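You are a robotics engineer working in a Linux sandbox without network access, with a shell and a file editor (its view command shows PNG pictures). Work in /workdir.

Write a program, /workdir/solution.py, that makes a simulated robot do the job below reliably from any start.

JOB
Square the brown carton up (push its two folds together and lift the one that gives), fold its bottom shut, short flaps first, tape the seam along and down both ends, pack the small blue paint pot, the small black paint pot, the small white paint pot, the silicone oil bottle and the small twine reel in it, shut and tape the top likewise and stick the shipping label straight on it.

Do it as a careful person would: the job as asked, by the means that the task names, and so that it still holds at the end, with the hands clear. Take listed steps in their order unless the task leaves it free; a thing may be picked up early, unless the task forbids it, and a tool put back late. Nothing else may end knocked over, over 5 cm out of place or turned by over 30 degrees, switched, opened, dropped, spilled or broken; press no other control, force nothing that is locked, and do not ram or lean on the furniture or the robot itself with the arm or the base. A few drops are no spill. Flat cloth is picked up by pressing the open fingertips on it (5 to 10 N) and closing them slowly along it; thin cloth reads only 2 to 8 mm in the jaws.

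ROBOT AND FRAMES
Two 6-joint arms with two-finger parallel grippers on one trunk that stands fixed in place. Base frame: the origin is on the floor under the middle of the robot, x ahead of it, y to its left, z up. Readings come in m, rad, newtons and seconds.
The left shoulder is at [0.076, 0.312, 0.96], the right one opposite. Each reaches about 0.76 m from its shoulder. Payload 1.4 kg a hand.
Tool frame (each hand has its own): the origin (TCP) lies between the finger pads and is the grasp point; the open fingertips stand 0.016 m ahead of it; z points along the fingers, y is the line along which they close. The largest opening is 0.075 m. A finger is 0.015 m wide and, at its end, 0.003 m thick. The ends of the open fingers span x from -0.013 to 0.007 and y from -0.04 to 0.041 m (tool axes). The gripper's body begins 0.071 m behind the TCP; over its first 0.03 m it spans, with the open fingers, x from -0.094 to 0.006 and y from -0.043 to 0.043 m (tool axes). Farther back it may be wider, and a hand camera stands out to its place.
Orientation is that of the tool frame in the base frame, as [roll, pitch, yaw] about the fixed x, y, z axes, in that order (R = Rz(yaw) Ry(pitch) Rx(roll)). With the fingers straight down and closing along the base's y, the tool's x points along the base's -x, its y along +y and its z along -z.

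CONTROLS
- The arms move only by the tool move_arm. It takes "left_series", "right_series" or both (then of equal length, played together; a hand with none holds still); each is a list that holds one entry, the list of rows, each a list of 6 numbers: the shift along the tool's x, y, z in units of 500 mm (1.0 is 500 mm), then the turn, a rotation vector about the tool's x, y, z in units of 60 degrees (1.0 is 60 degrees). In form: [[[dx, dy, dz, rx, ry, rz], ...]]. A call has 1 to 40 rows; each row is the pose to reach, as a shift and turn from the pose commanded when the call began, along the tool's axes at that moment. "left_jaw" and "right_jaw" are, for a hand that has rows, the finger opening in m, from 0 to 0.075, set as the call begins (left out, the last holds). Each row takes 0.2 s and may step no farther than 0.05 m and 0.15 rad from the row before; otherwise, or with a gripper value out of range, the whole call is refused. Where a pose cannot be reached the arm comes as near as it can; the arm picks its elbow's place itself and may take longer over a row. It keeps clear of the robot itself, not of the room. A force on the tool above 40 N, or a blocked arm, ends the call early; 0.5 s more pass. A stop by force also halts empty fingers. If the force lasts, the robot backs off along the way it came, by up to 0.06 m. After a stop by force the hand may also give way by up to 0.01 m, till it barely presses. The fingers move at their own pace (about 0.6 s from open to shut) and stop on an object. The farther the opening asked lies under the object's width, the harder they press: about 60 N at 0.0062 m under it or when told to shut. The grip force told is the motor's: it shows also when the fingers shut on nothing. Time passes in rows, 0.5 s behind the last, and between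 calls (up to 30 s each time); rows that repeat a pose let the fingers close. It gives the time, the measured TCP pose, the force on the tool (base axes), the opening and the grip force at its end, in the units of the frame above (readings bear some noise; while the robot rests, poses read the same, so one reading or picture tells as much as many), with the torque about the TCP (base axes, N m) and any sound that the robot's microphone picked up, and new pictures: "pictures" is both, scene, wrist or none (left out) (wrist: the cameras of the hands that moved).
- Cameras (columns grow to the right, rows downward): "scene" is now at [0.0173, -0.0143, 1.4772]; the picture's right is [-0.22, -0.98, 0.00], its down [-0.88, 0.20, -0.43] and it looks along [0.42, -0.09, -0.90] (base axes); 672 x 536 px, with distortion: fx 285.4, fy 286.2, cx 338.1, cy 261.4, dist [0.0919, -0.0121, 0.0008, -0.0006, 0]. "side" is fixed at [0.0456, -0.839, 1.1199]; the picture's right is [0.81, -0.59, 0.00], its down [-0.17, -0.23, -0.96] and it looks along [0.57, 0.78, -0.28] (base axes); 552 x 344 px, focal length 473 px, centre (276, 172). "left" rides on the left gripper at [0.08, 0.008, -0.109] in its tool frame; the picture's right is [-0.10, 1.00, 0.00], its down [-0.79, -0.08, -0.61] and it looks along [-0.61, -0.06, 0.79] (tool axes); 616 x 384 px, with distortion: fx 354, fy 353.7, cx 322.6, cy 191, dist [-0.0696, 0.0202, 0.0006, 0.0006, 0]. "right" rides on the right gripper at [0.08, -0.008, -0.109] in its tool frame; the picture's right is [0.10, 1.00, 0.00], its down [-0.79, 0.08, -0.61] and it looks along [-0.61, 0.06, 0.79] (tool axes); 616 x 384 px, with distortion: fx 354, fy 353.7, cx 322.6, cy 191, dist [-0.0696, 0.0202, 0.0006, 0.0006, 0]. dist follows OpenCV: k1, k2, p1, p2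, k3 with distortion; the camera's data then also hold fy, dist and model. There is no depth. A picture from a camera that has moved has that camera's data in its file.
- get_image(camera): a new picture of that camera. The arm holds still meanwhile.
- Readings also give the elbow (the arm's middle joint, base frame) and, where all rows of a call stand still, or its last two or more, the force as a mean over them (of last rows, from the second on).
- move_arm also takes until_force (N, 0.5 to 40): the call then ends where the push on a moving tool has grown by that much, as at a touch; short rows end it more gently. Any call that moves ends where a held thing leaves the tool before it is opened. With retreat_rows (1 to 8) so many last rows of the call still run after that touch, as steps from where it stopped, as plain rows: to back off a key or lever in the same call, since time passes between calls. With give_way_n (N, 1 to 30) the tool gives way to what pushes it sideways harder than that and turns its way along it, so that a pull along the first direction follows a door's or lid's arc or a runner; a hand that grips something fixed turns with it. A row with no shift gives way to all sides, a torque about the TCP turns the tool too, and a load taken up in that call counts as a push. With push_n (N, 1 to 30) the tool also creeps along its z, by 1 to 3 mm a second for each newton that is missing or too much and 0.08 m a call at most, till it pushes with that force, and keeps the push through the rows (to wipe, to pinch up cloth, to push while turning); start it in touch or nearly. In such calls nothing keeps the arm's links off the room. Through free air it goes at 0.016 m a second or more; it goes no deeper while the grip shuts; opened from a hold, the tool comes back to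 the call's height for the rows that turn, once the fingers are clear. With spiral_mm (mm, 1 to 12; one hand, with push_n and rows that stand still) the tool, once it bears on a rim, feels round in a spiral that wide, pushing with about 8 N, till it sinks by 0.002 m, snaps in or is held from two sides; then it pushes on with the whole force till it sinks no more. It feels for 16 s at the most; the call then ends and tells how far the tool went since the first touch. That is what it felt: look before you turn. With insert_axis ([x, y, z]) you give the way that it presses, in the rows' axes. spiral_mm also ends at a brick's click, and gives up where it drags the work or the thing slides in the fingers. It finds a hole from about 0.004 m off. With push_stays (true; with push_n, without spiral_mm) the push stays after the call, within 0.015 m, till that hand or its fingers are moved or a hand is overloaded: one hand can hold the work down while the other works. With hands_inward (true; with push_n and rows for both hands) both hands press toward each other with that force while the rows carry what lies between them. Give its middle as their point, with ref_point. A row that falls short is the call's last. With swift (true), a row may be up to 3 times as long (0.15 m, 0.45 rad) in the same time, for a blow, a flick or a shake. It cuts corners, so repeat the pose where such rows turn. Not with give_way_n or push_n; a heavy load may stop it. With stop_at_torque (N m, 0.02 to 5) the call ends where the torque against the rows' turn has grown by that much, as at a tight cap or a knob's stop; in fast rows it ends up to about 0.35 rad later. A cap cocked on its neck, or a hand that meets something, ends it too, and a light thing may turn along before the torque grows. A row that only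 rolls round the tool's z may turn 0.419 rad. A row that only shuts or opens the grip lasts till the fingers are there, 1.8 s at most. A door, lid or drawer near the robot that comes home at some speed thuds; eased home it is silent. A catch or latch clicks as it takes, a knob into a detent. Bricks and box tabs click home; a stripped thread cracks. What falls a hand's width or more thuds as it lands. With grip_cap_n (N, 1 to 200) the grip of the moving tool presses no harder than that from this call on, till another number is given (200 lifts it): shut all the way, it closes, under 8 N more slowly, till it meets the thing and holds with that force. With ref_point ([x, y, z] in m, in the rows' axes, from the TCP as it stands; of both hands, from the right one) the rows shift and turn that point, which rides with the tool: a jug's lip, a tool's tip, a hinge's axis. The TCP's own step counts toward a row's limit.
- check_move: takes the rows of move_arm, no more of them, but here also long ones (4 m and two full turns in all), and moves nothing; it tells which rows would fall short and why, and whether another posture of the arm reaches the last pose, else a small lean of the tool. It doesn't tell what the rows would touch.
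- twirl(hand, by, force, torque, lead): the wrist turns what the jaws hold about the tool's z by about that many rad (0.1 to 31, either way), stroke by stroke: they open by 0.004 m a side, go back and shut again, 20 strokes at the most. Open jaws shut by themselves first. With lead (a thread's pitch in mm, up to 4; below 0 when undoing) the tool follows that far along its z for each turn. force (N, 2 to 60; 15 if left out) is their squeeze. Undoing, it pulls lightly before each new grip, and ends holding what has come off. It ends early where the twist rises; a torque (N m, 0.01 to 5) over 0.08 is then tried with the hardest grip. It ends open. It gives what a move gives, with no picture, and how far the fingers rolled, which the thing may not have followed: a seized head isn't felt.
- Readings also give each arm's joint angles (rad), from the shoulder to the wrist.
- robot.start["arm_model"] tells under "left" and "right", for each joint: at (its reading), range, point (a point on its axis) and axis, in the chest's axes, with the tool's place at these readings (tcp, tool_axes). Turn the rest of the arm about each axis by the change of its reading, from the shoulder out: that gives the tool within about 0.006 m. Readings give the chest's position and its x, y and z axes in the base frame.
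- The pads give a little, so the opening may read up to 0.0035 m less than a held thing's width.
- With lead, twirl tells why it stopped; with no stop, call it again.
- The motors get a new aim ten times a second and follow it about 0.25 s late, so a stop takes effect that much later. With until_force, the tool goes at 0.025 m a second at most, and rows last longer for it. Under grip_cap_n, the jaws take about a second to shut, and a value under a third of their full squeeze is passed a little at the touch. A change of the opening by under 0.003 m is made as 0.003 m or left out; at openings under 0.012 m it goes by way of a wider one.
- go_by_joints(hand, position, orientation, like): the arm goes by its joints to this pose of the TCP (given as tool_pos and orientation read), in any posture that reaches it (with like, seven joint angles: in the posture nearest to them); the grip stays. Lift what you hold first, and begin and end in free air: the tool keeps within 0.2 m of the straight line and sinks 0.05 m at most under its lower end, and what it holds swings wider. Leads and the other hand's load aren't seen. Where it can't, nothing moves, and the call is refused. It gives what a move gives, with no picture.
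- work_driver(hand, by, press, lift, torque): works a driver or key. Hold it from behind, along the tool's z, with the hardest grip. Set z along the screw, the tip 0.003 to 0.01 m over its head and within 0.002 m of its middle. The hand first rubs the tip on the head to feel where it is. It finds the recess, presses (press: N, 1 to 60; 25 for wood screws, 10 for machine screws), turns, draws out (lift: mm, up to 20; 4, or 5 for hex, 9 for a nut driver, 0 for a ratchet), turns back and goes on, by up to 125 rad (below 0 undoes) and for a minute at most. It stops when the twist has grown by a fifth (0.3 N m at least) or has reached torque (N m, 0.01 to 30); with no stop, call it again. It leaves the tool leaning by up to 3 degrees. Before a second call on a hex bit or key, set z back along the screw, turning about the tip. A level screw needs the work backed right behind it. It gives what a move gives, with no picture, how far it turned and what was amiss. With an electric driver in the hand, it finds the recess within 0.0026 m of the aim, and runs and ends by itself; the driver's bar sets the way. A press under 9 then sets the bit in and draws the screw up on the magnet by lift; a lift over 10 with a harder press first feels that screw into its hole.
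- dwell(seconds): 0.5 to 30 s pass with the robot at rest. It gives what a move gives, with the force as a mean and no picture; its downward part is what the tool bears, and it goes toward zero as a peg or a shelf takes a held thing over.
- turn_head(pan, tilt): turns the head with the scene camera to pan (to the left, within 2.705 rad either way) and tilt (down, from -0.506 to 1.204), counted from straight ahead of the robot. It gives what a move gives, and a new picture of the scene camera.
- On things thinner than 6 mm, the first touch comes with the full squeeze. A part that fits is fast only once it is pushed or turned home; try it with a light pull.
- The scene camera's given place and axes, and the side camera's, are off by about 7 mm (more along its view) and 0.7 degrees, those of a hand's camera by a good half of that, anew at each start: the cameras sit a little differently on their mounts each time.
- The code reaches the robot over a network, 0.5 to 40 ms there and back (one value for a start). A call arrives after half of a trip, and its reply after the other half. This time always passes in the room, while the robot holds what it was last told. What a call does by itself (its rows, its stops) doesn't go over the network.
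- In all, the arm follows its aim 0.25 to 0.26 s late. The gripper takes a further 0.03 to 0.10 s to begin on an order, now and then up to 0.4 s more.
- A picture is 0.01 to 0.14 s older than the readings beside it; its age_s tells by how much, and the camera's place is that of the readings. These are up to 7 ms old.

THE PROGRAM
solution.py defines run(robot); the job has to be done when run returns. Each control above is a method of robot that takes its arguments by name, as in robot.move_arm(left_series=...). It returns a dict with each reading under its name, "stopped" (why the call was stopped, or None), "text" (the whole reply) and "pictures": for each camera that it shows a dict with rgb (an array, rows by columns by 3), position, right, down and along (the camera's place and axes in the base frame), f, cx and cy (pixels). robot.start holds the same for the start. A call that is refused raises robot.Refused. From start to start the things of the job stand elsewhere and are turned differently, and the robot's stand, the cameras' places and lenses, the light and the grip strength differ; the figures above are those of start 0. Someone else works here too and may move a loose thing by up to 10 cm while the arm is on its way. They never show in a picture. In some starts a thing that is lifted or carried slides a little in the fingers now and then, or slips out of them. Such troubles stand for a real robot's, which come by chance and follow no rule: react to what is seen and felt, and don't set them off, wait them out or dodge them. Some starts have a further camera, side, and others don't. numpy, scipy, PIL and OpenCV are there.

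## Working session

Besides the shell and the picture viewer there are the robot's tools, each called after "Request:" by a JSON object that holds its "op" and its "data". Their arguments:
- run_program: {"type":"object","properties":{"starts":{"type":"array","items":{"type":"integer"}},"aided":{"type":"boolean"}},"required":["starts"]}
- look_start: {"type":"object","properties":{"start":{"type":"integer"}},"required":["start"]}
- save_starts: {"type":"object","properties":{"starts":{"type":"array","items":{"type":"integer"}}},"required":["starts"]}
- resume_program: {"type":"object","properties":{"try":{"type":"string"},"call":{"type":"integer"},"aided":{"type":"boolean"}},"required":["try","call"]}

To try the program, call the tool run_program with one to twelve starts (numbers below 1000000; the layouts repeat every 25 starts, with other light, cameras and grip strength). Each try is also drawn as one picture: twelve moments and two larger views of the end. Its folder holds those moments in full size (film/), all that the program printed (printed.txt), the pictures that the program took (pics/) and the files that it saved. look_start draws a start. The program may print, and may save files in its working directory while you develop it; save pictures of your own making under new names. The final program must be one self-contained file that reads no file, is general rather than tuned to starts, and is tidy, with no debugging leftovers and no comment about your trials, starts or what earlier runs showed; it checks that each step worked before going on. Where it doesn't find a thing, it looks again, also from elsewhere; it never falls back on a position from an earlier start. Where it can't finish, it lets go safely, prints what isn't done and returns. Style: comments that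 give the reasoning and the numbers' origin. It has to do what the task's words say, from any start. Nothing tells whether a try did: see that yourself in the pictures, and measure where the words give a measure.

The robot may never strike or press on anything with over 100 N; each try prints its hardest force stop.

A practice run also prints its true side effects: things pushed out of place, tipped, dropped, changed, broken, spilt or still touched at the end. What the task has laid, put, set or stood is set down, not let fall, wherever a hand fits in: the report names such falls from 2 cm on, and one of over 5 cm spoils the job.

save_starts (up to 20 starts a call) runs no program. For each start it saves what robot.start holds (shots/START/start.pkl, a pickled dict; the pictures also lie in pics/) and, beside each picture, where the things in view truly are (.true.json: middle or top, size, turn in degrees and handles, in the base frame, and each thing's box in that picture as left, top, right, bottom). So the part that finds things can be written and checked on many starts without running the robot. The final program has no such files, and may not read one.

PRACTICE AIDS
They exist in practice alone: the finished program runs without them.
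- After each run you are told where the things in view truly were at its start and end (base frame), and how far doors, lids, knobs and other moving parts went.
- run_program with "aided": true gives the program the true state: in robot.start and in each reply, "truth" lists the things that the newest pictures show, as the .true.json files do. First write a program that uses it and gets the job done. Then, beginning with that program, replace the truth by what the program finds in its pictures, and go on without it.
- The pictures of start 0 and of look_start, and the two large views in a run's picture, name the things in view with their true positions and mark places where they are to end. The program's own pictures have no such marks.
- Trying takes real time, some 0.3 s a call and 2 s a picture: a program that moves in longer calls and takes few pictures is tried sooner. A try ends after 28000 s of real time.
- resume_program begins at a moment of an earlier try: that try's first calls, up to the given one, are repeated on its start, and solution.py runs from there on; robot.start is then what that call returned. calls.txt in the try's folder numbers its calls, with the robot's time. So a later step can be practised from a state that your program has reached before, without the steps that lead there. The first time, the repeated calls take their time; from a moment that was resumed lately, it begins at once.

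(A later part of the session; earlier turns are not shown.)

```bash
cd /workdir; sed -n 330,700p src/p5_job.py
```

```text
    def pinch_flap(self, side):
        """Pinch an upright flap with slanting fingers, which bends it in by 45 degrees.

        A mere push would slide the carton. Returns the hand's pose for any angle of the flap.
        """
        arm, carton = self.right, self.carton

        def pinching(way, angle, hand=None):
            slant, roll, place = way
            return frame(app(carton.flap(side, angle), [0, place, FLAP - 0.015]),
                         carton.flap(side, hand or angle)[:3, :3] @ Rx(slant) @ aim(0, 0, roll))

        def poses(way):
            astride = pinching(way, carton.flaps[side] + 14, 45)
            return [moved(astride, UP * 0.07), astride, pinching(way, 45), pinching(way, 75 if side == FAR else 45)]

        # The far flap is taken from the right, clear of the near flap and of the left hand.
        ways = (itertools.product((35, 40, 45, 50), [90], [-0.08]) if side == FAR else
                itertools.product(range(-40, 41, 10), (-90, 90), np.arange(-3, 4) * 0.01))
        plates = carton.plates(carton.pose, carton.square, *carton.flaps)
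        way = arm.choose(ways, poses, [] if side == FAR else plates[:3 * side + 1] + plates[3 * side + 2:], 0.06,
                         cost=lambda way: -way[0] / 1000 if side == FAR else abs(way[0]) / 1000 + abs(way[2]) / 2)[0]
        if VERBOSE: print('   way', side, way, np.round(arm.chosen, 3))  #dev
        self.approach(self.locate_carton, lambda: arm.travel(poses(way)[0], self.clutter(), 0.07, 0.015))
        over, astride, bent, _ = poses(way)
        arm.lead([blend(over, astride, 0.6), astride], 4)
        for share, jaw in ((0.4, 0.04), (0.8, 0.02), (1, 0.004)):
            arm.lead([blend(astride, bent, share)], 4, jaw=jaw)
        trace(f'bent {arm.squeeze}', carton.pose)  #dev
        carton.flaps[side] = 45
        return lambda angle, hand=None: pinching(way, angle, hand)

    def release_flap(self, side, pinching, rest):
        """Let a pinched flap spring back to its rest, and draw the fingers off it without a touch."""
        arm, loose = self.right, pinching(rest, 45)
        arm.go(pinching(45), step=0.012)
        arm.grip(0.03)
        arm.go(loose, jaw=0.03 + (45 - min(rest, 45)) * 0.0017, step=0.01)
        out = moved(loose, 0.05 * self.carton.flap(side, 40)[:3, 2])
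        arm.go(out, moved(out, UP * 0.05), step=0.02)
        trace('left', self.carton.pose)  #dev
        self.carton.flaps[side] = rest

    def start_flap(self, side):
        """Bend a short flap in so far that it can be pressed down from above."""
        if self.carton.flaps[side] < 12:
            if side == LEFT and self.carton.rim == UPRIGHT or self.misses:
                self.spread_near_flap()
            self.release_flap(side, self.pinch_flap(side), STARTED)
            # On its way in between the long flaps it has pulled the carton halfway square.
            self.carton.square = (self.carton.square + 90) / 2

    def crease_flap(self, side):
        """Fold a short flap on down into the carton, so far that it springs back only to shut."""
        arm, carton, k = self.right, self.carton, 1 if side == LEFT else -1

        def shape(angle):
            # On its way down between the long walls the flap pulls the carton square.
            return Standing(carton.pose, carton.rim, np.interp(angle, [10, 110], [carton.square, 88]))

        def pressing(angle):
            lean = np.interp(angle, [56, 110], [35, 0])
            R = shape(angle).flap(side)[:3, :3] @ Rz(-90 * k) @ Rx(lean * k) @ aim(0, 10)
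            return shape(angle).folding(side, angle, R, 0.033 * k, edges=OPEN_EDGE * [1, k, 1])

        self.start_flap(side)
        angles = carton.way_down(side, 56)
        self.hover_over(arm, lambda: pressing(angles[0]), 0.075)
        arm.lead([moved(pressing(angles[0]), UP * 0.012), *map(pressing, angles)], 9)
        trace('56', carton.pose)  #dev
        if arm.pose[2, 3] > pressing(56)[2, 3] + 0.022:
            carton.flaps[side] = 0
            raise Trouble('a flap does not bend')
        arm.lead([pressing(angle) for angle in range(64, 129, 8)], 12)
        trace('128', carton.pose)  #dev
        # The other finger comes down outside the wall. 11 mm between them make 170 degrees.
        astride = touching(app(shape(128).flap(side), [-0.008, 0.033 * k, -0.036]), pressing(128)[:3, :3])
        for share in (0.25, 0.5, 0.75, 1):
            arm.lead([blend(pressing(128), astride, share)], 12, jaw=0.075 - 0.05 * share)
        arm.grip(0.011)
        caught = arm.squeeze > 0.7  # the crease pushes back with 2 N
        trace(f'pinched {arm.squeeze}', carton.pose)  #dev
        arm.grip(0.04)
        arm.go(moved(arm.pose, UP * 0.02), jaw=0.06, step=0.01)
        arm.go(moved(arm.pose, UP * 0.12), step=0.02)
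        trace('out', carton.pose)  #dev
        if not caught:
            raise Trouble('the flap has slipped past the fingers')
        carton.flaps[side], carton.square = 95, 88

    def fold(self, arm, side, poses_of):
        """Push a flap down through poses that lie 8 degrees apart, and hold it there."""
        carton, poses = self.carton, poses_of()
        arm.lead([moved(poses[0], UP * 0.012), *poses[:-7]], 10)
        trace('half', carton.pose)  #dev
        # Up to here the push is mostly sideways, and the carton may have slid by 15 mm.
        carton.flaps[side] = max(carton.flaps[side], 30)
        self.locate_carton(True, free=[])
        arm.lead(poses_of()[-7:], 12)
        trace('down', carton.pose)  #dev
        if app(arm.pose, TIP)[2] > carton.point(0, 0, 0.024)[2]:
            raise Trouble('a flap does not go down')
        carton.flaps[side] = 90

    def hold_right_flap(self):
        """Over the packed things the right flap cannot be creased, so the right hand holds it shut."""
        carton = self.carton

        def poses():
            # At the end the hand swings round to the right, out of the near flap's way.
            first, last = frame(R=carton.aim(-40, 17, -120)), frame(R=carton.aim(35, 18, -55))
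            return ([carton.folding(RIGHT, angle, first[:3, :3], 0.035) for angle in carton.way_down(RIGHT, 88)]
                    + [touching(app(carton.flap(RIGHT, angle), [0, 0.035, 0.056]), blend(first, last, share)[:3, :3])
                       for angle, share in ((92, 0.5), (96, 1))])

        self.start_flap(RIGHT)
        self.hover_over(self.right, lambda: poses()[0])
        self.fold(self.right, RIGHT, poses)

    def fold_near_flap(self):
        """The left hand folds it, while the right one holds the right flap shut or the far one still."""
        left, right, carton = self.left, self.right, self.carton

        def poses():
            return [carton.folding(NEAR, angle, carton.aim(-80, 52, -90), -0.045)
                    for angle in (*carton.way_down(NEAR, 88), 92, 92)]

        holding, pinching = carton.rim == UPRIGHT and carton.flaps[NEAR] < 25, None
        if holding:
            carton.flaps[RIGHT] = min(carton.flaps[RIGHT], SPRUNG)
            self.hold_right_flap()
        elif carton.flaps[FAR] < FOLDED:
            pinching = self.pinch_flap(FAR)
        self.locate_carton(True, free=[left])
        way = poses()
        left.travel(moved(way[0], UP * 0.035), self.clutter(), 0, 0.015)
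        self.fold(left, NEAR, poses)
        left.go(way[-6], moved(way[-9], UP * 0.06), step=0.02)
        carton.flaps[NEAR] = SPRUNG
        self.park(left)
        if pinching:
            self.locate_carton(True, free=[left])
            self.fold_far_flap(pinching)
        elif holding:
            right.go(moved(right.pose, [0, -0.02, 0.12]))

    def fold_far_flap(self, pinching=None):
        pinching = pinching or self.pinch_flap(FAR)
        # At 80 degrees the lower finger meets the short flap.
        self.right.lead([pinching(angle) for angle in (56, 68, 80, 80)], 6, step=0.012)
        trace('far', self.carton.pose)  #dev
        self.right.go(pinching(62), step=0.012)
        self.release_flap(FAR, pinching, SPRUNG - 6)

    def fold_flaps(self):
        """Fold those flaps that stand open, the short ones first."""
        carton = self.carton
        steps = [(LEFT, lambda: self.crease_flap(LEFT)), (RIGHT, lambda: self.crease_flap(RIGHT)),
                 (NEAR, self.fold_near_flap), (FAR, self.fold_far_flap)]
        for side, step in steps:
            # Over the packed things the right flap is folded together with the near one.
            if (side in carton.in_view() and carton.flaps[side] < (70 if side % 2 else FOLDED)
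                    and (side != RIGHT or carton.rim == BOTTOM_UP)):
                self.place_carton(self.home, 0.035 if carton.rim == UPRIGHT or side != LEFT else 0.045)
                step()
                self.park()
                self.locate_carton()
                if carton.flaps[side] < 30:
                    raise Trouble('a flap still stands open')

    def press_flaps(self):
        """The shut right fingers lie across both long flaps and press them down near the right end.

        The flaps' sideways pushes cancel, so that the empty carton stays where it is.
        """
        arm, carton = self.right, self.carton

        def poses(lean):
            heights = *np.linspace(FLAP * np.cos(np.radians(carton.flaps[FAR])), CARD, 6), CARD
            # The near flap's edge does not slide along the fingers, so they follow its arc.
            return [touching(carton.point(np.interp(z, [CARD, 0.02, 0.04], [0.06, 0.055, 0.042]), -0.055, z),
                             carton.aim(*lean, -90)) for z in heights]

        lean = arm.choose(itertools.product((0, 10, 20, 30), (50, 55, 60)), lambda lean: poses(lean)[::6],
                          cost=lambda lean: abs(lean[0] - 20) / 1000 + abs(lean[1] - 55) / 500)[0]
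        if VERBOSE: print('   bar lean', lean, np.round(arm.chosen, 3))  #dev
        self.hover_over(arm, lambda: poses(lean)[0])
        arm.lead(poses(lean), 8)
        trace('bar', carton.pose)  #dev
        if app(arm.pose, TIP)[2] > carton.point(0, 0, 0.024)[2]:
            raise Trouble('the long flaps do not go down')
        carton.flaps[[NEAR, FAR]] = 78

    def hold_flaps(self):
        """Each left fingertip keeps one long flap down near the left end, with 10 N between them.

        Sprung flaps lie too far apart to be caught by them, so the right hand presses them down first.
        """
        arm, carton, opening = self.left, self.carton, 0.044

        def poses():
            # Leaning less, the hand would not reach; from 50 degrees on the fingertips lose their hold.
            return [touching(app(carton.flap(NEAR, angle), [0, -0.072, 0.055]), carton.aim(-68, 37),
                             HEEL - [0, opening / 2, 0]) for angle in (*carton.way_down(NEAR, 88), 92, 92)]

        sprung = carton.flaps[FAR] < 70
        if sprung:
            self.press_flaps()
        self.approach(lambda near: self.locate_carton(near, [arm]) if near else carton.pose,
                      lambda: arm.travel(moved(poses()[0], UP * 0.035), self.clutter(), opening, 0.015))
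        arm.lead([moved(poses()[0], UP * 0.012), *poses()], 12, part=HEEL)
        # The push to the right stands against the roller's.
        arm.go(arm.pose, push=carton.pose[:3, :3] @ [0, -2.5, -10], part=HEEL, step=0.01)
        trace(f'held {np.degrees(np.arccos(-arm.pose[2, 2])):.0f}', carton.pose)  #dev
        # The short flaps under them may keep them 10 degrees up, till the roller comes.
        if app(arm.pose, HEEL)[2] > carton.point(0, 0, 0.027)[2]:
            raise Trouble('the long flaps do not go down')
        carton.flaps = SHUT.copy()
        if sprung:
            self.right.go(moved(self.right.pose, UP * 0.05), step=0.015)
            self.park(self.right)
        self.locate_carton(True, free=[self.right])
        if carton.flaps.min() < 70:
            raise Trouble('a flap still stands open')
        x, y, _ = app(inv(carton.pose) @ arm.pose, HEEL)
        if abs(x) > 0.014 or not 0.045 < y < 0.095:
            raise Trouble('the carton has slid from under the fingers')

    # ----- Taping -----

    def tape_half(self):
        """Lay a strip from halfway down the right wall, over the edge, to 40 mm past the middle.

        The gun cannot be brought down the left wall, so the carton is turned round for the other half.
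        """
        left, right, carton = self.left, self.right, self.carton
        self.fold_flaps()
        self.place_carton(self.home, 0.025)
        self.hold_flaps()
        self.take_gun(WORKING_GRIP, free=[right])
        roller = Roller(right, carton, self.grip, self.asides[0])
        right.travel(roller.pose(-0.16, 0.01), self.clutter())
        trace_gun('there')  #dev
        right.lead([roller.pose(-0.16, 0.01)] * 2, 12)
        roller = Roller(right, carton, self.see_gun_in_hand(), self.asides[0])
        # The wall is 101 mm high, and the top's strip has to begin on bare card, above the bottom's.
        start = -0.05 if carton.rim == BOTTOM_UP else -0.045
        right.lead([roller.pose(-0.135, z) for z in (-0.025, start, start)], 12)
        self.rig.heard = ''  #dev
        wall = roller.climb(start)
        trace('corner', carton.pose)  #dev
        roller.run(wall + 0.06)
        # By now the tape holds the flaps, and the gun needs the left hand's place.
        left.go(left.pose, moved(left.pose, carton.pose[:3, :3] @ [0, 0.07, 0.02]), step=0.02)
        self.park(left)
        roller.run(0.04)
        trace('laid', carton.pose)  #dev
        # Lifting the gun draws the tape across the blade.
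        right.go(roller.pose(0.04, 0.045), roller.pose(0.04, 0.14), step=0.015)
        if VERBOSE: print('   heard', self.rig.heard.count('rip'), self.rig.heard.count('snap'))  #dev
        trace_gun('cut')  #dev
        self.put_gun(self.gun_rest)
        self.park()
        self.locate_carton()
        try:
            self.check_tape()
        except Trouble:
            self.asides.append(self.asides.pop(0))
            raise

    def check_tape(self):
        carton, picture = self.carton, self.look_at_end()
        taped = self.tape_on_end(picture)
        # The strip is 48 mm wide: 12 grid places, so 72 of them are 24 mm of its length.
        if (taped[:, 1] > carton.rim - 0.04).sum() < 72:
            raise Trouble('the tape does not run down the end')
        seam = app(carton.pose, cuboid((-0.006, 0.006), np.arange(-0.095, 0.01, 0.005), [carton.rim + CARD]))
        for each in (picture, self.eye.scene()):
            # Where the tape mirrors a lamp it shows neither its own colour nor the card's.
            covered = each.at(np.maximum(each.layer('tape'), 1 - each.layer('card')), each.project(seam)).mean()
            print('   covered', round(covered, 2))  #dev
            if covered > 0.75:
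                return
        raise Trouble('the tape does not cover the seam')

    # ----- Packing -----

    def grasp(self, arm, item, foot, tilts=None):
        """The best tool pose on the top of an item that stands at foot, and its merit."""
        top = foot[:3, 3] + UP * item.grip
        if arm is self.right:
            # A lean across the fingers gains reach; as they shut, the item rocks into line with them.
            options = [(Rz(heading) @ Rx(lean) @ PACKING_AIM, lean / 150)
                       for heading in range(-120, -14, 15) for lean in (0, 5, 10, 15)]
        else:
            options = [(aim(arm.heading(top) + aside, tilt), abs(aside) / 1000 + tilt / 1000)
                       for aside in range(-45, 46, 15) for tilt in tilts or (15, 25, 35)]
        (R, _), merit = arm.choose(options, lambda option: [frame(top + UP * z, option[0]) for z in (0, 0.05)],
                                   self.clutter(item), ITEM_JAW, cost=lambda option: option[1])
        return frame(top, R), merit

    def take_item(self, arm, item, tilts=None):
        def pose():
            return self.grasp(arm, item, self.items[item], tilts)[0]

        def hover():
            # 20 mm toward the camera's side, so that it sees the whole item.
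            arm.travel(moved(pose() @ frame([0.02, 0, 0]), UP * 0.05), self.clutter(), ITEM_JAW, 0.015)

        self.approach(lambda near: self.locate_item(item, near and arm), hover)
        grasp = pose()
        if VERBOSE: print('   grasp', arm.name, np.round(arm.chosen, 3))  #dev
        arm.lead([moved(grasp, UP * z) for z in (0.04, 0.025, 0.01, 0, 0)], 6)
        if arm.grip(0, ITEM_GRIP) > item.held + 0.004:
            # Too deep: the fingertips are on its shoulder.
            arm.grip(0.06)
            arm.lead([moved(grasp, UP * 0.006)] * 2, 6)
            arm.grip(0)
        if abs(arm.opening - item.held) > 0.005:
            raise Trouble(f'the fingers missed the {item.name}')
        trace('grip', self.items[item])  #dev
        # One ball holds all of it that hangs below the fingers; each weighs under 1 N.
        arm.load = Load([*grasp[2, :3] * (0.02 - item.grip), 0.032], 0.6)
        self.in_hand, self.taken_at = item, grasp
        arm.go(moved(grasp, UP * 0.05), step=0.015)
        self.feel_item(arm)

    def feel_item(self, arm):
        if arm.opening < self.in_hand.held / 2:
            raise Trouble(f'the {self.in_hand.name} has slipped out of the fingers')

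    def let_go_item(self, arm, jaw):
        self.feel_item(arm)
        self.in_hand, arm.load = None, Load()
        arm.grip(jaw)

    def set_down(self, arm, pose):
        """Stand the held item on the bench, with the tool at this pose."""
        arm.travel(moved(pose, UP * 0.04), self.clutter(self.in_hand), margin=0.012)
        arm.lead([moved(pose, UP * z) for z in (0.02, 0.006, -0.002)], 5, step=0.012)
        self.let_go_item(arm, ITEM_JAW)
        arm.go(moved(pose, UP * 0.06), step=0.02)

    def relay(self, item):
        """The left hand brings an item to the free place at which the right one takes it best."""
        arm, picture, start = self.left, self.eye.scene(), self.items[item]
        places = [ground(picture, x, y) for x in np.arange(self.edge + 0.04, 0.55, 0.015)
                  for y in np.arange(-0.15, 0.2, 0.015) if np.hypot(x - SHOULDER[0], y + SHOULDER[1]) < 0.56]
        places = [foot for foot, even in places if even > 0.8]
        if not places:
            raise Trouble('there is no free place between the hands')
        goal = max(places, key=lambda foot: sum(self.grasp(hand, item, foot)[1] for hand in self.rig.arms)
                   - 0.2 * apart(foot, start))
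        tilts = max(([15], [25], [35]), key=lambda tilts: sum(self.grasp(arm, item, foot, tilts)[1]
                                                              for foot in (start, goal)))
        if VERBOSE: print('   relay', goal[:3, 3], len(places), tilts, [round(self.grasp(hand, item, goal)[1], 2) for hand in self.rig.arms])  #dev
        self.take_item(arm, item, tilts)
        self.set_down(arm, self.grasp(arm, item, goal, tilts)[0])
        self.items[item] = goal
        self.park(arm)

    def pack(self, item):
        arm, carton = self.right, self.carton
        if item not in self.items:
            return
        self.place_carton(self.home, 0.035)
        picture = self.eye.scene()
        for each in self.items:
            self.locate_item(each, picture=picture)
        if self.grasp(arm, item, self.items[item])[1] < -0.2:
            self.relay(item)
```

```bash
cd /workdir; sed -n 700,1042p src/p5_job.py
```

```text
            self.relay(item)
        self.take_item(arm, item)
        x, y, lean = SLOTS[ITEMS.index(item)]

        def holding(share, z, pitch=0.0):
            """The tool pose with the item's lowest edge z above the floor, that far toward its place."""
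            foot = [share * x, np.interp(share, [0, 0.7], [-0.045, y]),
                    2 * CARD + z + item.width / 2 * abs(np.sin(np.radians(share * lean)))]
            return carton.pose @ frame(foot, Rx(pitch) @ Ry(-share * lean) @ Rz(-90)) @ frame(UP * item.grip, PACKING_AIM)

        def way_in():
            # In between the flaps, then aside while still above what is packed. There the hand
            # stands upright for a while, so that the fingers' backs pass the left flap's edge.
            return [holding(0, 0.195), holding(0, 0.14), holding(0.4, 0.1, 9), holding(0.7, 0.075, 9),
                    holding(0.9, 0.04), holding(1, 0.008), holding(1, -0.001)]

        self.approach(lambda near: self.locate_carton(near, [self.left]) if near else carton.pose,
                      lambda: arm.travel(way_in()[0], self.clutter(item), margin=0.015))
        self.feel_item(arm)
        arm.lead(way_in(), 5)
        trace('in', carton.pose)  #dev
        self.feel_item(arm)
        if arm.pose[2, 3] > way_in()[-1][2, 3] + 0.018:
            raise Trouble(f"the {item.name} does not come down on the carton's floor")
        self.let_go_item(arm, item.held + 0.014)
        del self.items[item]
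        arm.go(*way_in()[-3::-1], step=0.02)
        self.park()

    # ----- The label -----

    def take_label(self):
        """Pinch the end that stands out from the feeder, and peel the label off upward."""
        arm = self.left

        def locate(near):
            self.feeder = self.track('label', feeder, self.feeder, range(-30, 31, 15)).pose
            return self.feeder

        def pinch(x, z=0.0):
            # The free end curls up by as much as 20 mm.
            return self.feeder @ frame([x, 0, 0.01 + z], aim(0, 78, 90))

        self.approach(locate, lambda: arm.travel(pinch(-0.12, 0.025), self.clutter(), 0.055, 0.015))
        # The fingertips take 7 mm of it, and more after a miss; the feeder begins 17 mm before them.
        depth = -0.061 + 0.004 * self.misses
        arm.lead([pinch(x) for x in (-0.1, -0.1, -0.075, depth, depth)])
        trace('at', self.feeder)  #dev
        arm.grip(0, FULL_GRIP)
        arm.go(pinch(depth - 0.005, 0.02), pinch(-0.09, 0.045), pinch(-0.15, 0.085), step=0.01)
        trace('peeled', self.feeder)  #dev
        picture = self.eye.scene()
        far_end = app(self.feeder, cuboid(np.arange(0.03, 0.055, 0.005), np.arange(-0.03, 0.031, 0.005), [0]))
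        print('   on feeder', picture.at(picture.layer('white'), picture.project(far_end)).mean().round(2))  #dev
        if picture.at(picture.layer('white'), picture.project(far_end)).mean() > 0.4:
            raise Trouble('the label is still on its feeder')
        arm.load = Load([0, 0, 0.07, 0.05], 0.01)

    def stick_label(self):
        """The left hand lays it along the seam; the right fingertips hold it, then dab it down."""
        left, right, carton = self.left, self.right, self.carton

        def laying(y, z):
            return touching(carton.point(LABEL_ASIDE, y, CARD + z), carton.aim(-90, 70, 90))

        def dabbing(y, z):
            return touching(carton.point(LABEL_ASIDE, y, CARD + z), carton.aim(90, 15))

        def dab(y):
            right.lead([dabbing(y, 0.018)])
            right.go(dabbing(y, 0), push=-7 * UP, step=0.01)

        if not left.load.weight:
            self.place_carton(self.home)
            self.take_label()
        self.approach(lambda near: self.locate_carton(near, [right]),
                      lambda: left.travel(laying(0.04, 0.11), self.clutter()))
        # Its free end hangs down, touches first and sticks; the hand gives way as the rest comes down.
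        left.lead([laying(y, z) for y, z in ((0.03, 0.08), (0.03, 0.06), (0.036, 0.04), (0.04, 0.025), (0.04, 0.015))], 5)
        trace('laid', carton.pose)  #dev
        right.travel(dabbing(-0.035, 0.04), self.clutter(), 0.035, 0.015)
        dab(-0.035)
        trace('held', carton.pose)  #dev
        left.load = Load()
        left.grip(0.006)
        left.go(*[laying(0.04 + out, 0.015 + out / 5) for out in (0.015, 0.03, 0.06)], step=0.005)
        left.go(laying(0.14, 0.08))
        self.park(left)
        for y in (-0.035, -0.012, 0.012, 0.035):
            if y > -0.03:
                dab(y)
            right.go(dabbing(y, 0.025))
        self.park()
        trace('end', carton.pose)  #dev

    def check_label(self):
        top = self.locate_carton() @ frame([LABEL_ASIDE, 0, UPRIGHT + CARD], Rz(90))
        off = inv(top) @ self.find('label', label, top, (0.06, 0.06), (-20, 0, 20)).pose
        print('   label', (off[:2, 3] * 1000).round(), round(yaw_of(off), 1))  #dev
        if abs(yaw_of(off)) > 8 or abs(off[0, 3]) > HALF_LENGTH - 0.057 or abs(off[1, 3]) > 0.02:
            raise Trouble('the label does not lie straight on the top')

    # ----- Turning the shut carton -----

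    def wring(self, goal, by):
        """Squeeze two facing walls, bring the carton to the goal's place and turn it clockwise.

        The squeeze runs from the left hand to the right one. They reach from where it points ahead
        to where it points to the right, so one stroke turns the carton by about a quarter.
        """
        left, right, carton = self.left, self.right, self.carton

        def hands(place, heading, out=0.0, up=0.0):
            half = (HALF_WIDTH, HALF_LENGTH)[quarters % 2]
            M = frame(place + UP * (carton.rim - 0.03 + up), Rz(heading))
            # The fingertips stand 8 mm to either side, so that the squeeze helps the turn.
            aside = 0.008 * np.clip(by / 30, -1, 1)
            near, far = app(M, [[-half - 0.004 - out, 0.015 + aside, 0], [half + 0.006 + out, 0.015 - aside, 0.01]])
            # Upright, the right hand can follow a quarter turn; leaning, both stay clear of open flaps.
            if by > 45:
                # The left one faces the near wall more squarely, as far as the trunk leaves it room.
                share, swing = np.interp(heading, [-100, 30], [0, 1]), np.interp(place[0], [0.43, 0.46], [0, 8])
                return (touching(near, aim(-68 + swing * share, 52 + 10 * share, 90)),
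                        touching(far, aim(heading, 0), HEEL))
            return touching(near, aim(-68, 48, -90)), touching(far, aim(50, 45, 90))

        def start():
            return carton.pose[:3, 3], yaw_of(carton.pose @ frame(R=Rz(-90 * quarters)))

        def hover():
            right.travel(hands(*start(), 0.028, 0.05)[1], self.clutter(), 0, 0.015)
            left.travel(hands(*start(), 0.035)[0], self.clutter(), 0, 0.015)

        quarters = round((yaw_of(carton.pose) - by / 2 + (45 if by > 45 else 80)) / 90)
        self.approach(self.locate_carton, hover)
        (place, heading), end = start(), goal[:3, 3]
        self.rig.lead([hands(place, heading, out) for out in (0.028, 0.015)])
        # First along the squeeze, which cannot slip; the carton turns a tenth less than the hands.
        line = Rz(heading)[:, 0]
        halfway = place + line * (line @ (end - place))
        way = [(place, heading)] + [(halfway + (end - halfway) * share, heading - 1.1 * by * share)
                                    for share in np.linspace(0, 1, 2 + int(abs(by) / 10))]
        targets = {left: [], right: []}
        for place, heading in way:
            for arm, pose, part in zip(self.rig.arms, hands(place, heading), (TIP, HEEL)):
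                targets[arm].append(arm.target(pose, -5 * arm.side * Rz(heading)[:, 0], part))
        self.rig.play(targets, 0.013)
        trace('wrung', goal)  #dev
        carton.pose = frame(end, Rz(-by) @ carton.pose[:3, :3])
        away = [hands(end, heading, out, up) for out, up in ((0, 0), (0.025, 0), (0.03, 0.06))]
        self.rig.play({arm: [arm.target(pair[k]) for pair in away] for k, arm in enumerate(self.rig.arms)}, 0.02)

    def drag(self, goal):
        """Draw the carton by its upright right flap, and turn it by up to 30 degrees."""
        arm, carton = self.right, self.carton
        end = frame(goal[:3, 3], Rz(np.clip(wrapped(yaw_of(inv(carton.pose) @ goal), 180), -30, 30)) @ carton.pose[:3, :3])

        def pinching(way, place, up=0.0):
            flap = place @ inv(carton.pose) @ carton.flap(RIGHT, carton.flaps[RIGHT])
            return frame(app(flap, [0, 0, FLAP - 0.018 + up]), flap[:3, :3] @ Rx(way[0]) @ aim(0, 0, way[1]))

        way = arm.choose(itertools.product(range(-50, 51, 10), (-90, 90)),
                         lambda way: [pinching(way, carton.pose, up) for up in (0, 0.06)],
                         carton.plates(carton.pose, carton.square, *carton.flaps)[:3 * RIGHT], 0.06,
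                         cost=lambda way: abs(way[0]) / 1000 - arm.choose([end], lambda end: [pinching(way, end)])[1])[0]
        if VERBOSE: print('   drag', way, np.round(arm.chosen, 3))  #dev
        self.hover_over(arm, lambda: pinching(way, carton.pose, 0.02), 0.06)
        arm.lead([pinching(way, carton.pose, up) for up in (0.025, 0)], 4)
        if not 0.001 < arm.grip(0, FULL_GRIP) < 0.006:
            raise Trouble('the fingers missed the flap')
        arm.go(pinching(way, end), step=0.015)
        arm.lead([pinching(way, end)], 4)
        arm.grip(0.06)
        arm.go(pinching(way, end, 0.06), step=0.02)
        carton.pose = end

    def place_carton(self, goal, near_enough=0.022):
        for strokes in itertools.count():
            self.locate_carton()
            carton = self.carton
            by = (yaw_of(carton.pose) - yaw_of(goal) + 45) % 360 - 45
            # The same tolerance holds for the middle and for what the turn does 0.15 m from it.
            if max(apart(carton.pose, goal), 0.15 * np.radians(abs(by))) < near_enough:
                return
            if strokes == 5:
                raise Trouble('the carton does not get to its place')
            if carton.rim == BOTTOM_UP and carton.flaps.max() < 70:
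                # Till a short flap braces it, the carton shears when it is squeezed.
                self.drag(goal)
            else:
                # Across the robot's view the carton is longer, and the left hand needs room before it.
                farther = max(0.015, 0.45 - goal[0, 3]) if by > 110 else 0
                self.wring(moved(goal, [farther, 0, 0]), by if by < 110 else 93)
            self.park()

    def turn_round(self):
        self.place_carton(self.home @ frame(R=Rz(180)))
        self.carton.pose = self.carton.pose @ frame(R=Rz(180))

    def lay_down(self):
        """Tip the carton over its far edge on to its side, between the fingertips of both hands."""
        carton, arms = self.carton, self.rig.arms
        self.place_carton(self.home)
        # Where that edge is and how far the carton is tipped. The fingertips cannot bear its whole
        # weight, so the edge stays on the bench. It is drawn near first, or it would end out of reach.
        way = ((HALF_WIDTH, 0), (0.06, 10), (0.03, 18), (0.005, 25), (0.005, 38), (0.005, 52), (0.005, 66),
               (0.003, 76), (-0.025, 88))

        def poses(arm, lean, out=0.0):
            heading, pitch, roll = lean
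            # On the wall, 32 mm from its near edge and 30 mm from its lower one. The hands turn half as far.
            pinch = [-0.123, -arm.side * (HALF_LENGTH + 0.004 + out), 0.108]
            return [touching(app(carton.pose, Ry(angle) @ pinch + [x, 0, -0.003]),
                             carton.pose[:3, :3] @ Ry(pitch + angle / 2) @ aim(heading, 90, roll)) for x, angle in way]

        def lean(arm):
            # The hand stays out of the carton's swing. The right one meets the wall at a slant, with
            # one corner of a fingertip, about which the carton can turn without walking off.
            swing = block(carton.pose, 0.34, 2 * HALF_LENGTH, 0.3)
            leans = (((40, 45, 50), (10, 20), (0, 30)) if arm is self.right else
                     (range(-65, -39, 5), (10, 20, 30), range(-90, 91, 30)))
            return arm.choose(itertools.product(*leans),
                              lambda lean: poses(arm, lean)[::2] + poses(arm, lean, 0.035)[:1],
                              [BENCH, swing, *self.clutter('carton')], behind=-0.025,
                              cost=lambda lean: (lean[0] + lean[1]) / 400)[0]

        leans = {arm: lean(arm) for arm in arms}
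        print('   flip', *leans.values(), np.round(self.left.chosen, 3), np.round(self.right.chosen, 3))  #dev

        def hover():
            for arm in arms:
                arm.travel(poses(arm, leans[arm], 0.035)[0], self.clutter(), 0)

        self.approach(self.locate_carton, hover)
        self.rig.lead([[poses(arm, leans[arm], out)[0] for arm in arms] for out in (0.035, 0.015, 0.005)])
        across, ahead = carton.pose[:3, 1], {arm: ZERO for arm in arms}
        for pair in zip(*[poses(arm, leans[arm]) for arm in arms]):
            # 9 N of squeeze still let it turn between the fingertips.
            self.rig.play({arm: [arm.target(moved(pose, ahead[arm]), 9 * arm.side * across)]
                           for arm, pose in zip(arms, pair)}, 0.013)
            # The joints' friction keeps a hand up to 25 mm behind; it is led by that, but not pressed down.
            for arm, pose in zip(arms, pair):
                miss = app(arm.pose, TIP) - app(pose, TIP)
                ahead[arm] = (ahead[arm] - miss + across * (across @ miss)).clip([-0.02, -0.02, -0.012], 0.025)
            trace('flip', carton.pose)  #dev
        self.rig.play({arm: [arm.target(moved(poses(arm, leans[arm], out)[-1], UP * up))
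                             for out, up in ((0, 0), (0.035, 0), (0.035, 0.03))] for arm in arms}, 0.015)

    def turn_over(self):
        self.far_flaps, self.turning = SHUT, True
        if self.carton is not None and self.carton.rim == BOTTOM_UP:
            self.lay_down()
            self.see_which_way_up()
        if self.carton is None:
            self.stand_up()
            self.see_which_way_up()
        if self.carton is None or self.carton.rim != UPRIGHT:
            raise Trouble('the carton has not come upright')
        self.turning = False

    def steps(self):
        def shut(end):
            return [(f'fold the {end} flaps', self.fold_flaps),
                    (f'tape the first half of the {end} seam', self.tape_half),
                    (f'turn the carton round for the rest of the {end} seam', self.turn_round),
                    (f'tape the second half of the {end} seam', self.tape_half)]

        return [('find the things', self.survey), ('make room', self.make_room),
                ('square the carton up', self.square_up), ('stand it up', self.set_up),
                *shut('bottom'), ('turn the carton over', self.turn_over),
                *[(f'pack the {item.name}', lambda item=item: self.pack(item)) for item in ITEMS],
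                *shut('top'), ('stick the label on', self.stick_label),
                ('get the label straight', self.check_label), ('put the tape gun back', self.put_gun_back)]

    # ----- When a step does not come off -----

    def back_off(self, arm):
        """Take the strain off a hand, and draw it away from what it works on."""
        self.rig.play({arm: [arm.angles + arm.give(arm.angles)]})
        if arm.load.weight:
            arm.go(moved(arm.pose, UP * np.clip(TABLE + 0.25 - arm.pose[2, 3], 0.02, 0.2)), step=0.02)
        elif apart(arm.pose, PARKED[arm.name]) > 0.06:
            if arm.squeeze > 0.7 and arm.opening > 0.001:
                arm.grip(min(arm.opening + 0.025, 0.075))
            arm.go(moved(arm.pose @ frame([0, 0, -0.04]), UP * 0.02), step=0.015)

    def let_go(self):
        """Bring the hands clear, and set down the gun or an item that they still hold."""
        def put_away(arm):
            if arm is self.right and self.grip is not None:
                if arm.opening > HANDLE[0]:
                    self.put_gun(self.gun_rest)
                arm.load, self.grip = Load(), None
            elif self.in_hand and arm.load.weight:
                if arm.opening > self.in_hand.held / 2:
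                    self.set_down(arm, self.taken_at)
                arm.load, self.in_hand = Load(), None

        for move, arm in itertools.product((self.back_off, put_away, self.park), (self.right, self.left)):
            try:
                move(arm)
            except Trouble as why:
                print(f'While letting go: {why}.')

    def take_stock(self):
        """After a mishap the carton may stand or lie in another way than is thought."""
        if self.edge is None:
            return
        self.park()
        if self.turning:
            self.see_which_way_up()
        elif self.carton is None:
            self.see_open_carton()
        if self.carton is not None:
            self.see_flaps()

    def attempt(self, name, step):
        """Each step begins by looking at how things are, so it can simply be done again."""
        for self.misses in range(TRIES):
            try:
                if self.misses:
                    self.take_stock()
                step()
                return True
            except Trouble as why:
                print(f'Could not {name}: {why}.')
                print('FAILED', D.n, [f'{f.name}:{f.lineno}' for f in traceback.extract_tb(why.__traceback__)][1:])  #dev
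                if not RETRY: return False  #dev
                self.let_go()
        return False


def run(robot):
    job = Job(robot)
    steps = job.steps()
    for done, (name, step) in enumerate(steps):
        if not job.attempt(name, step):
            left_over = steps[done:-1]
            if job.gun_rest is not None and not job.attempt(*steps[-1]):
                left_over.append(steps[-1])
            print('Not done: ' + '; '.join(name for name, _ in left_over) + '.')
            return
    print('The job is done.')
```

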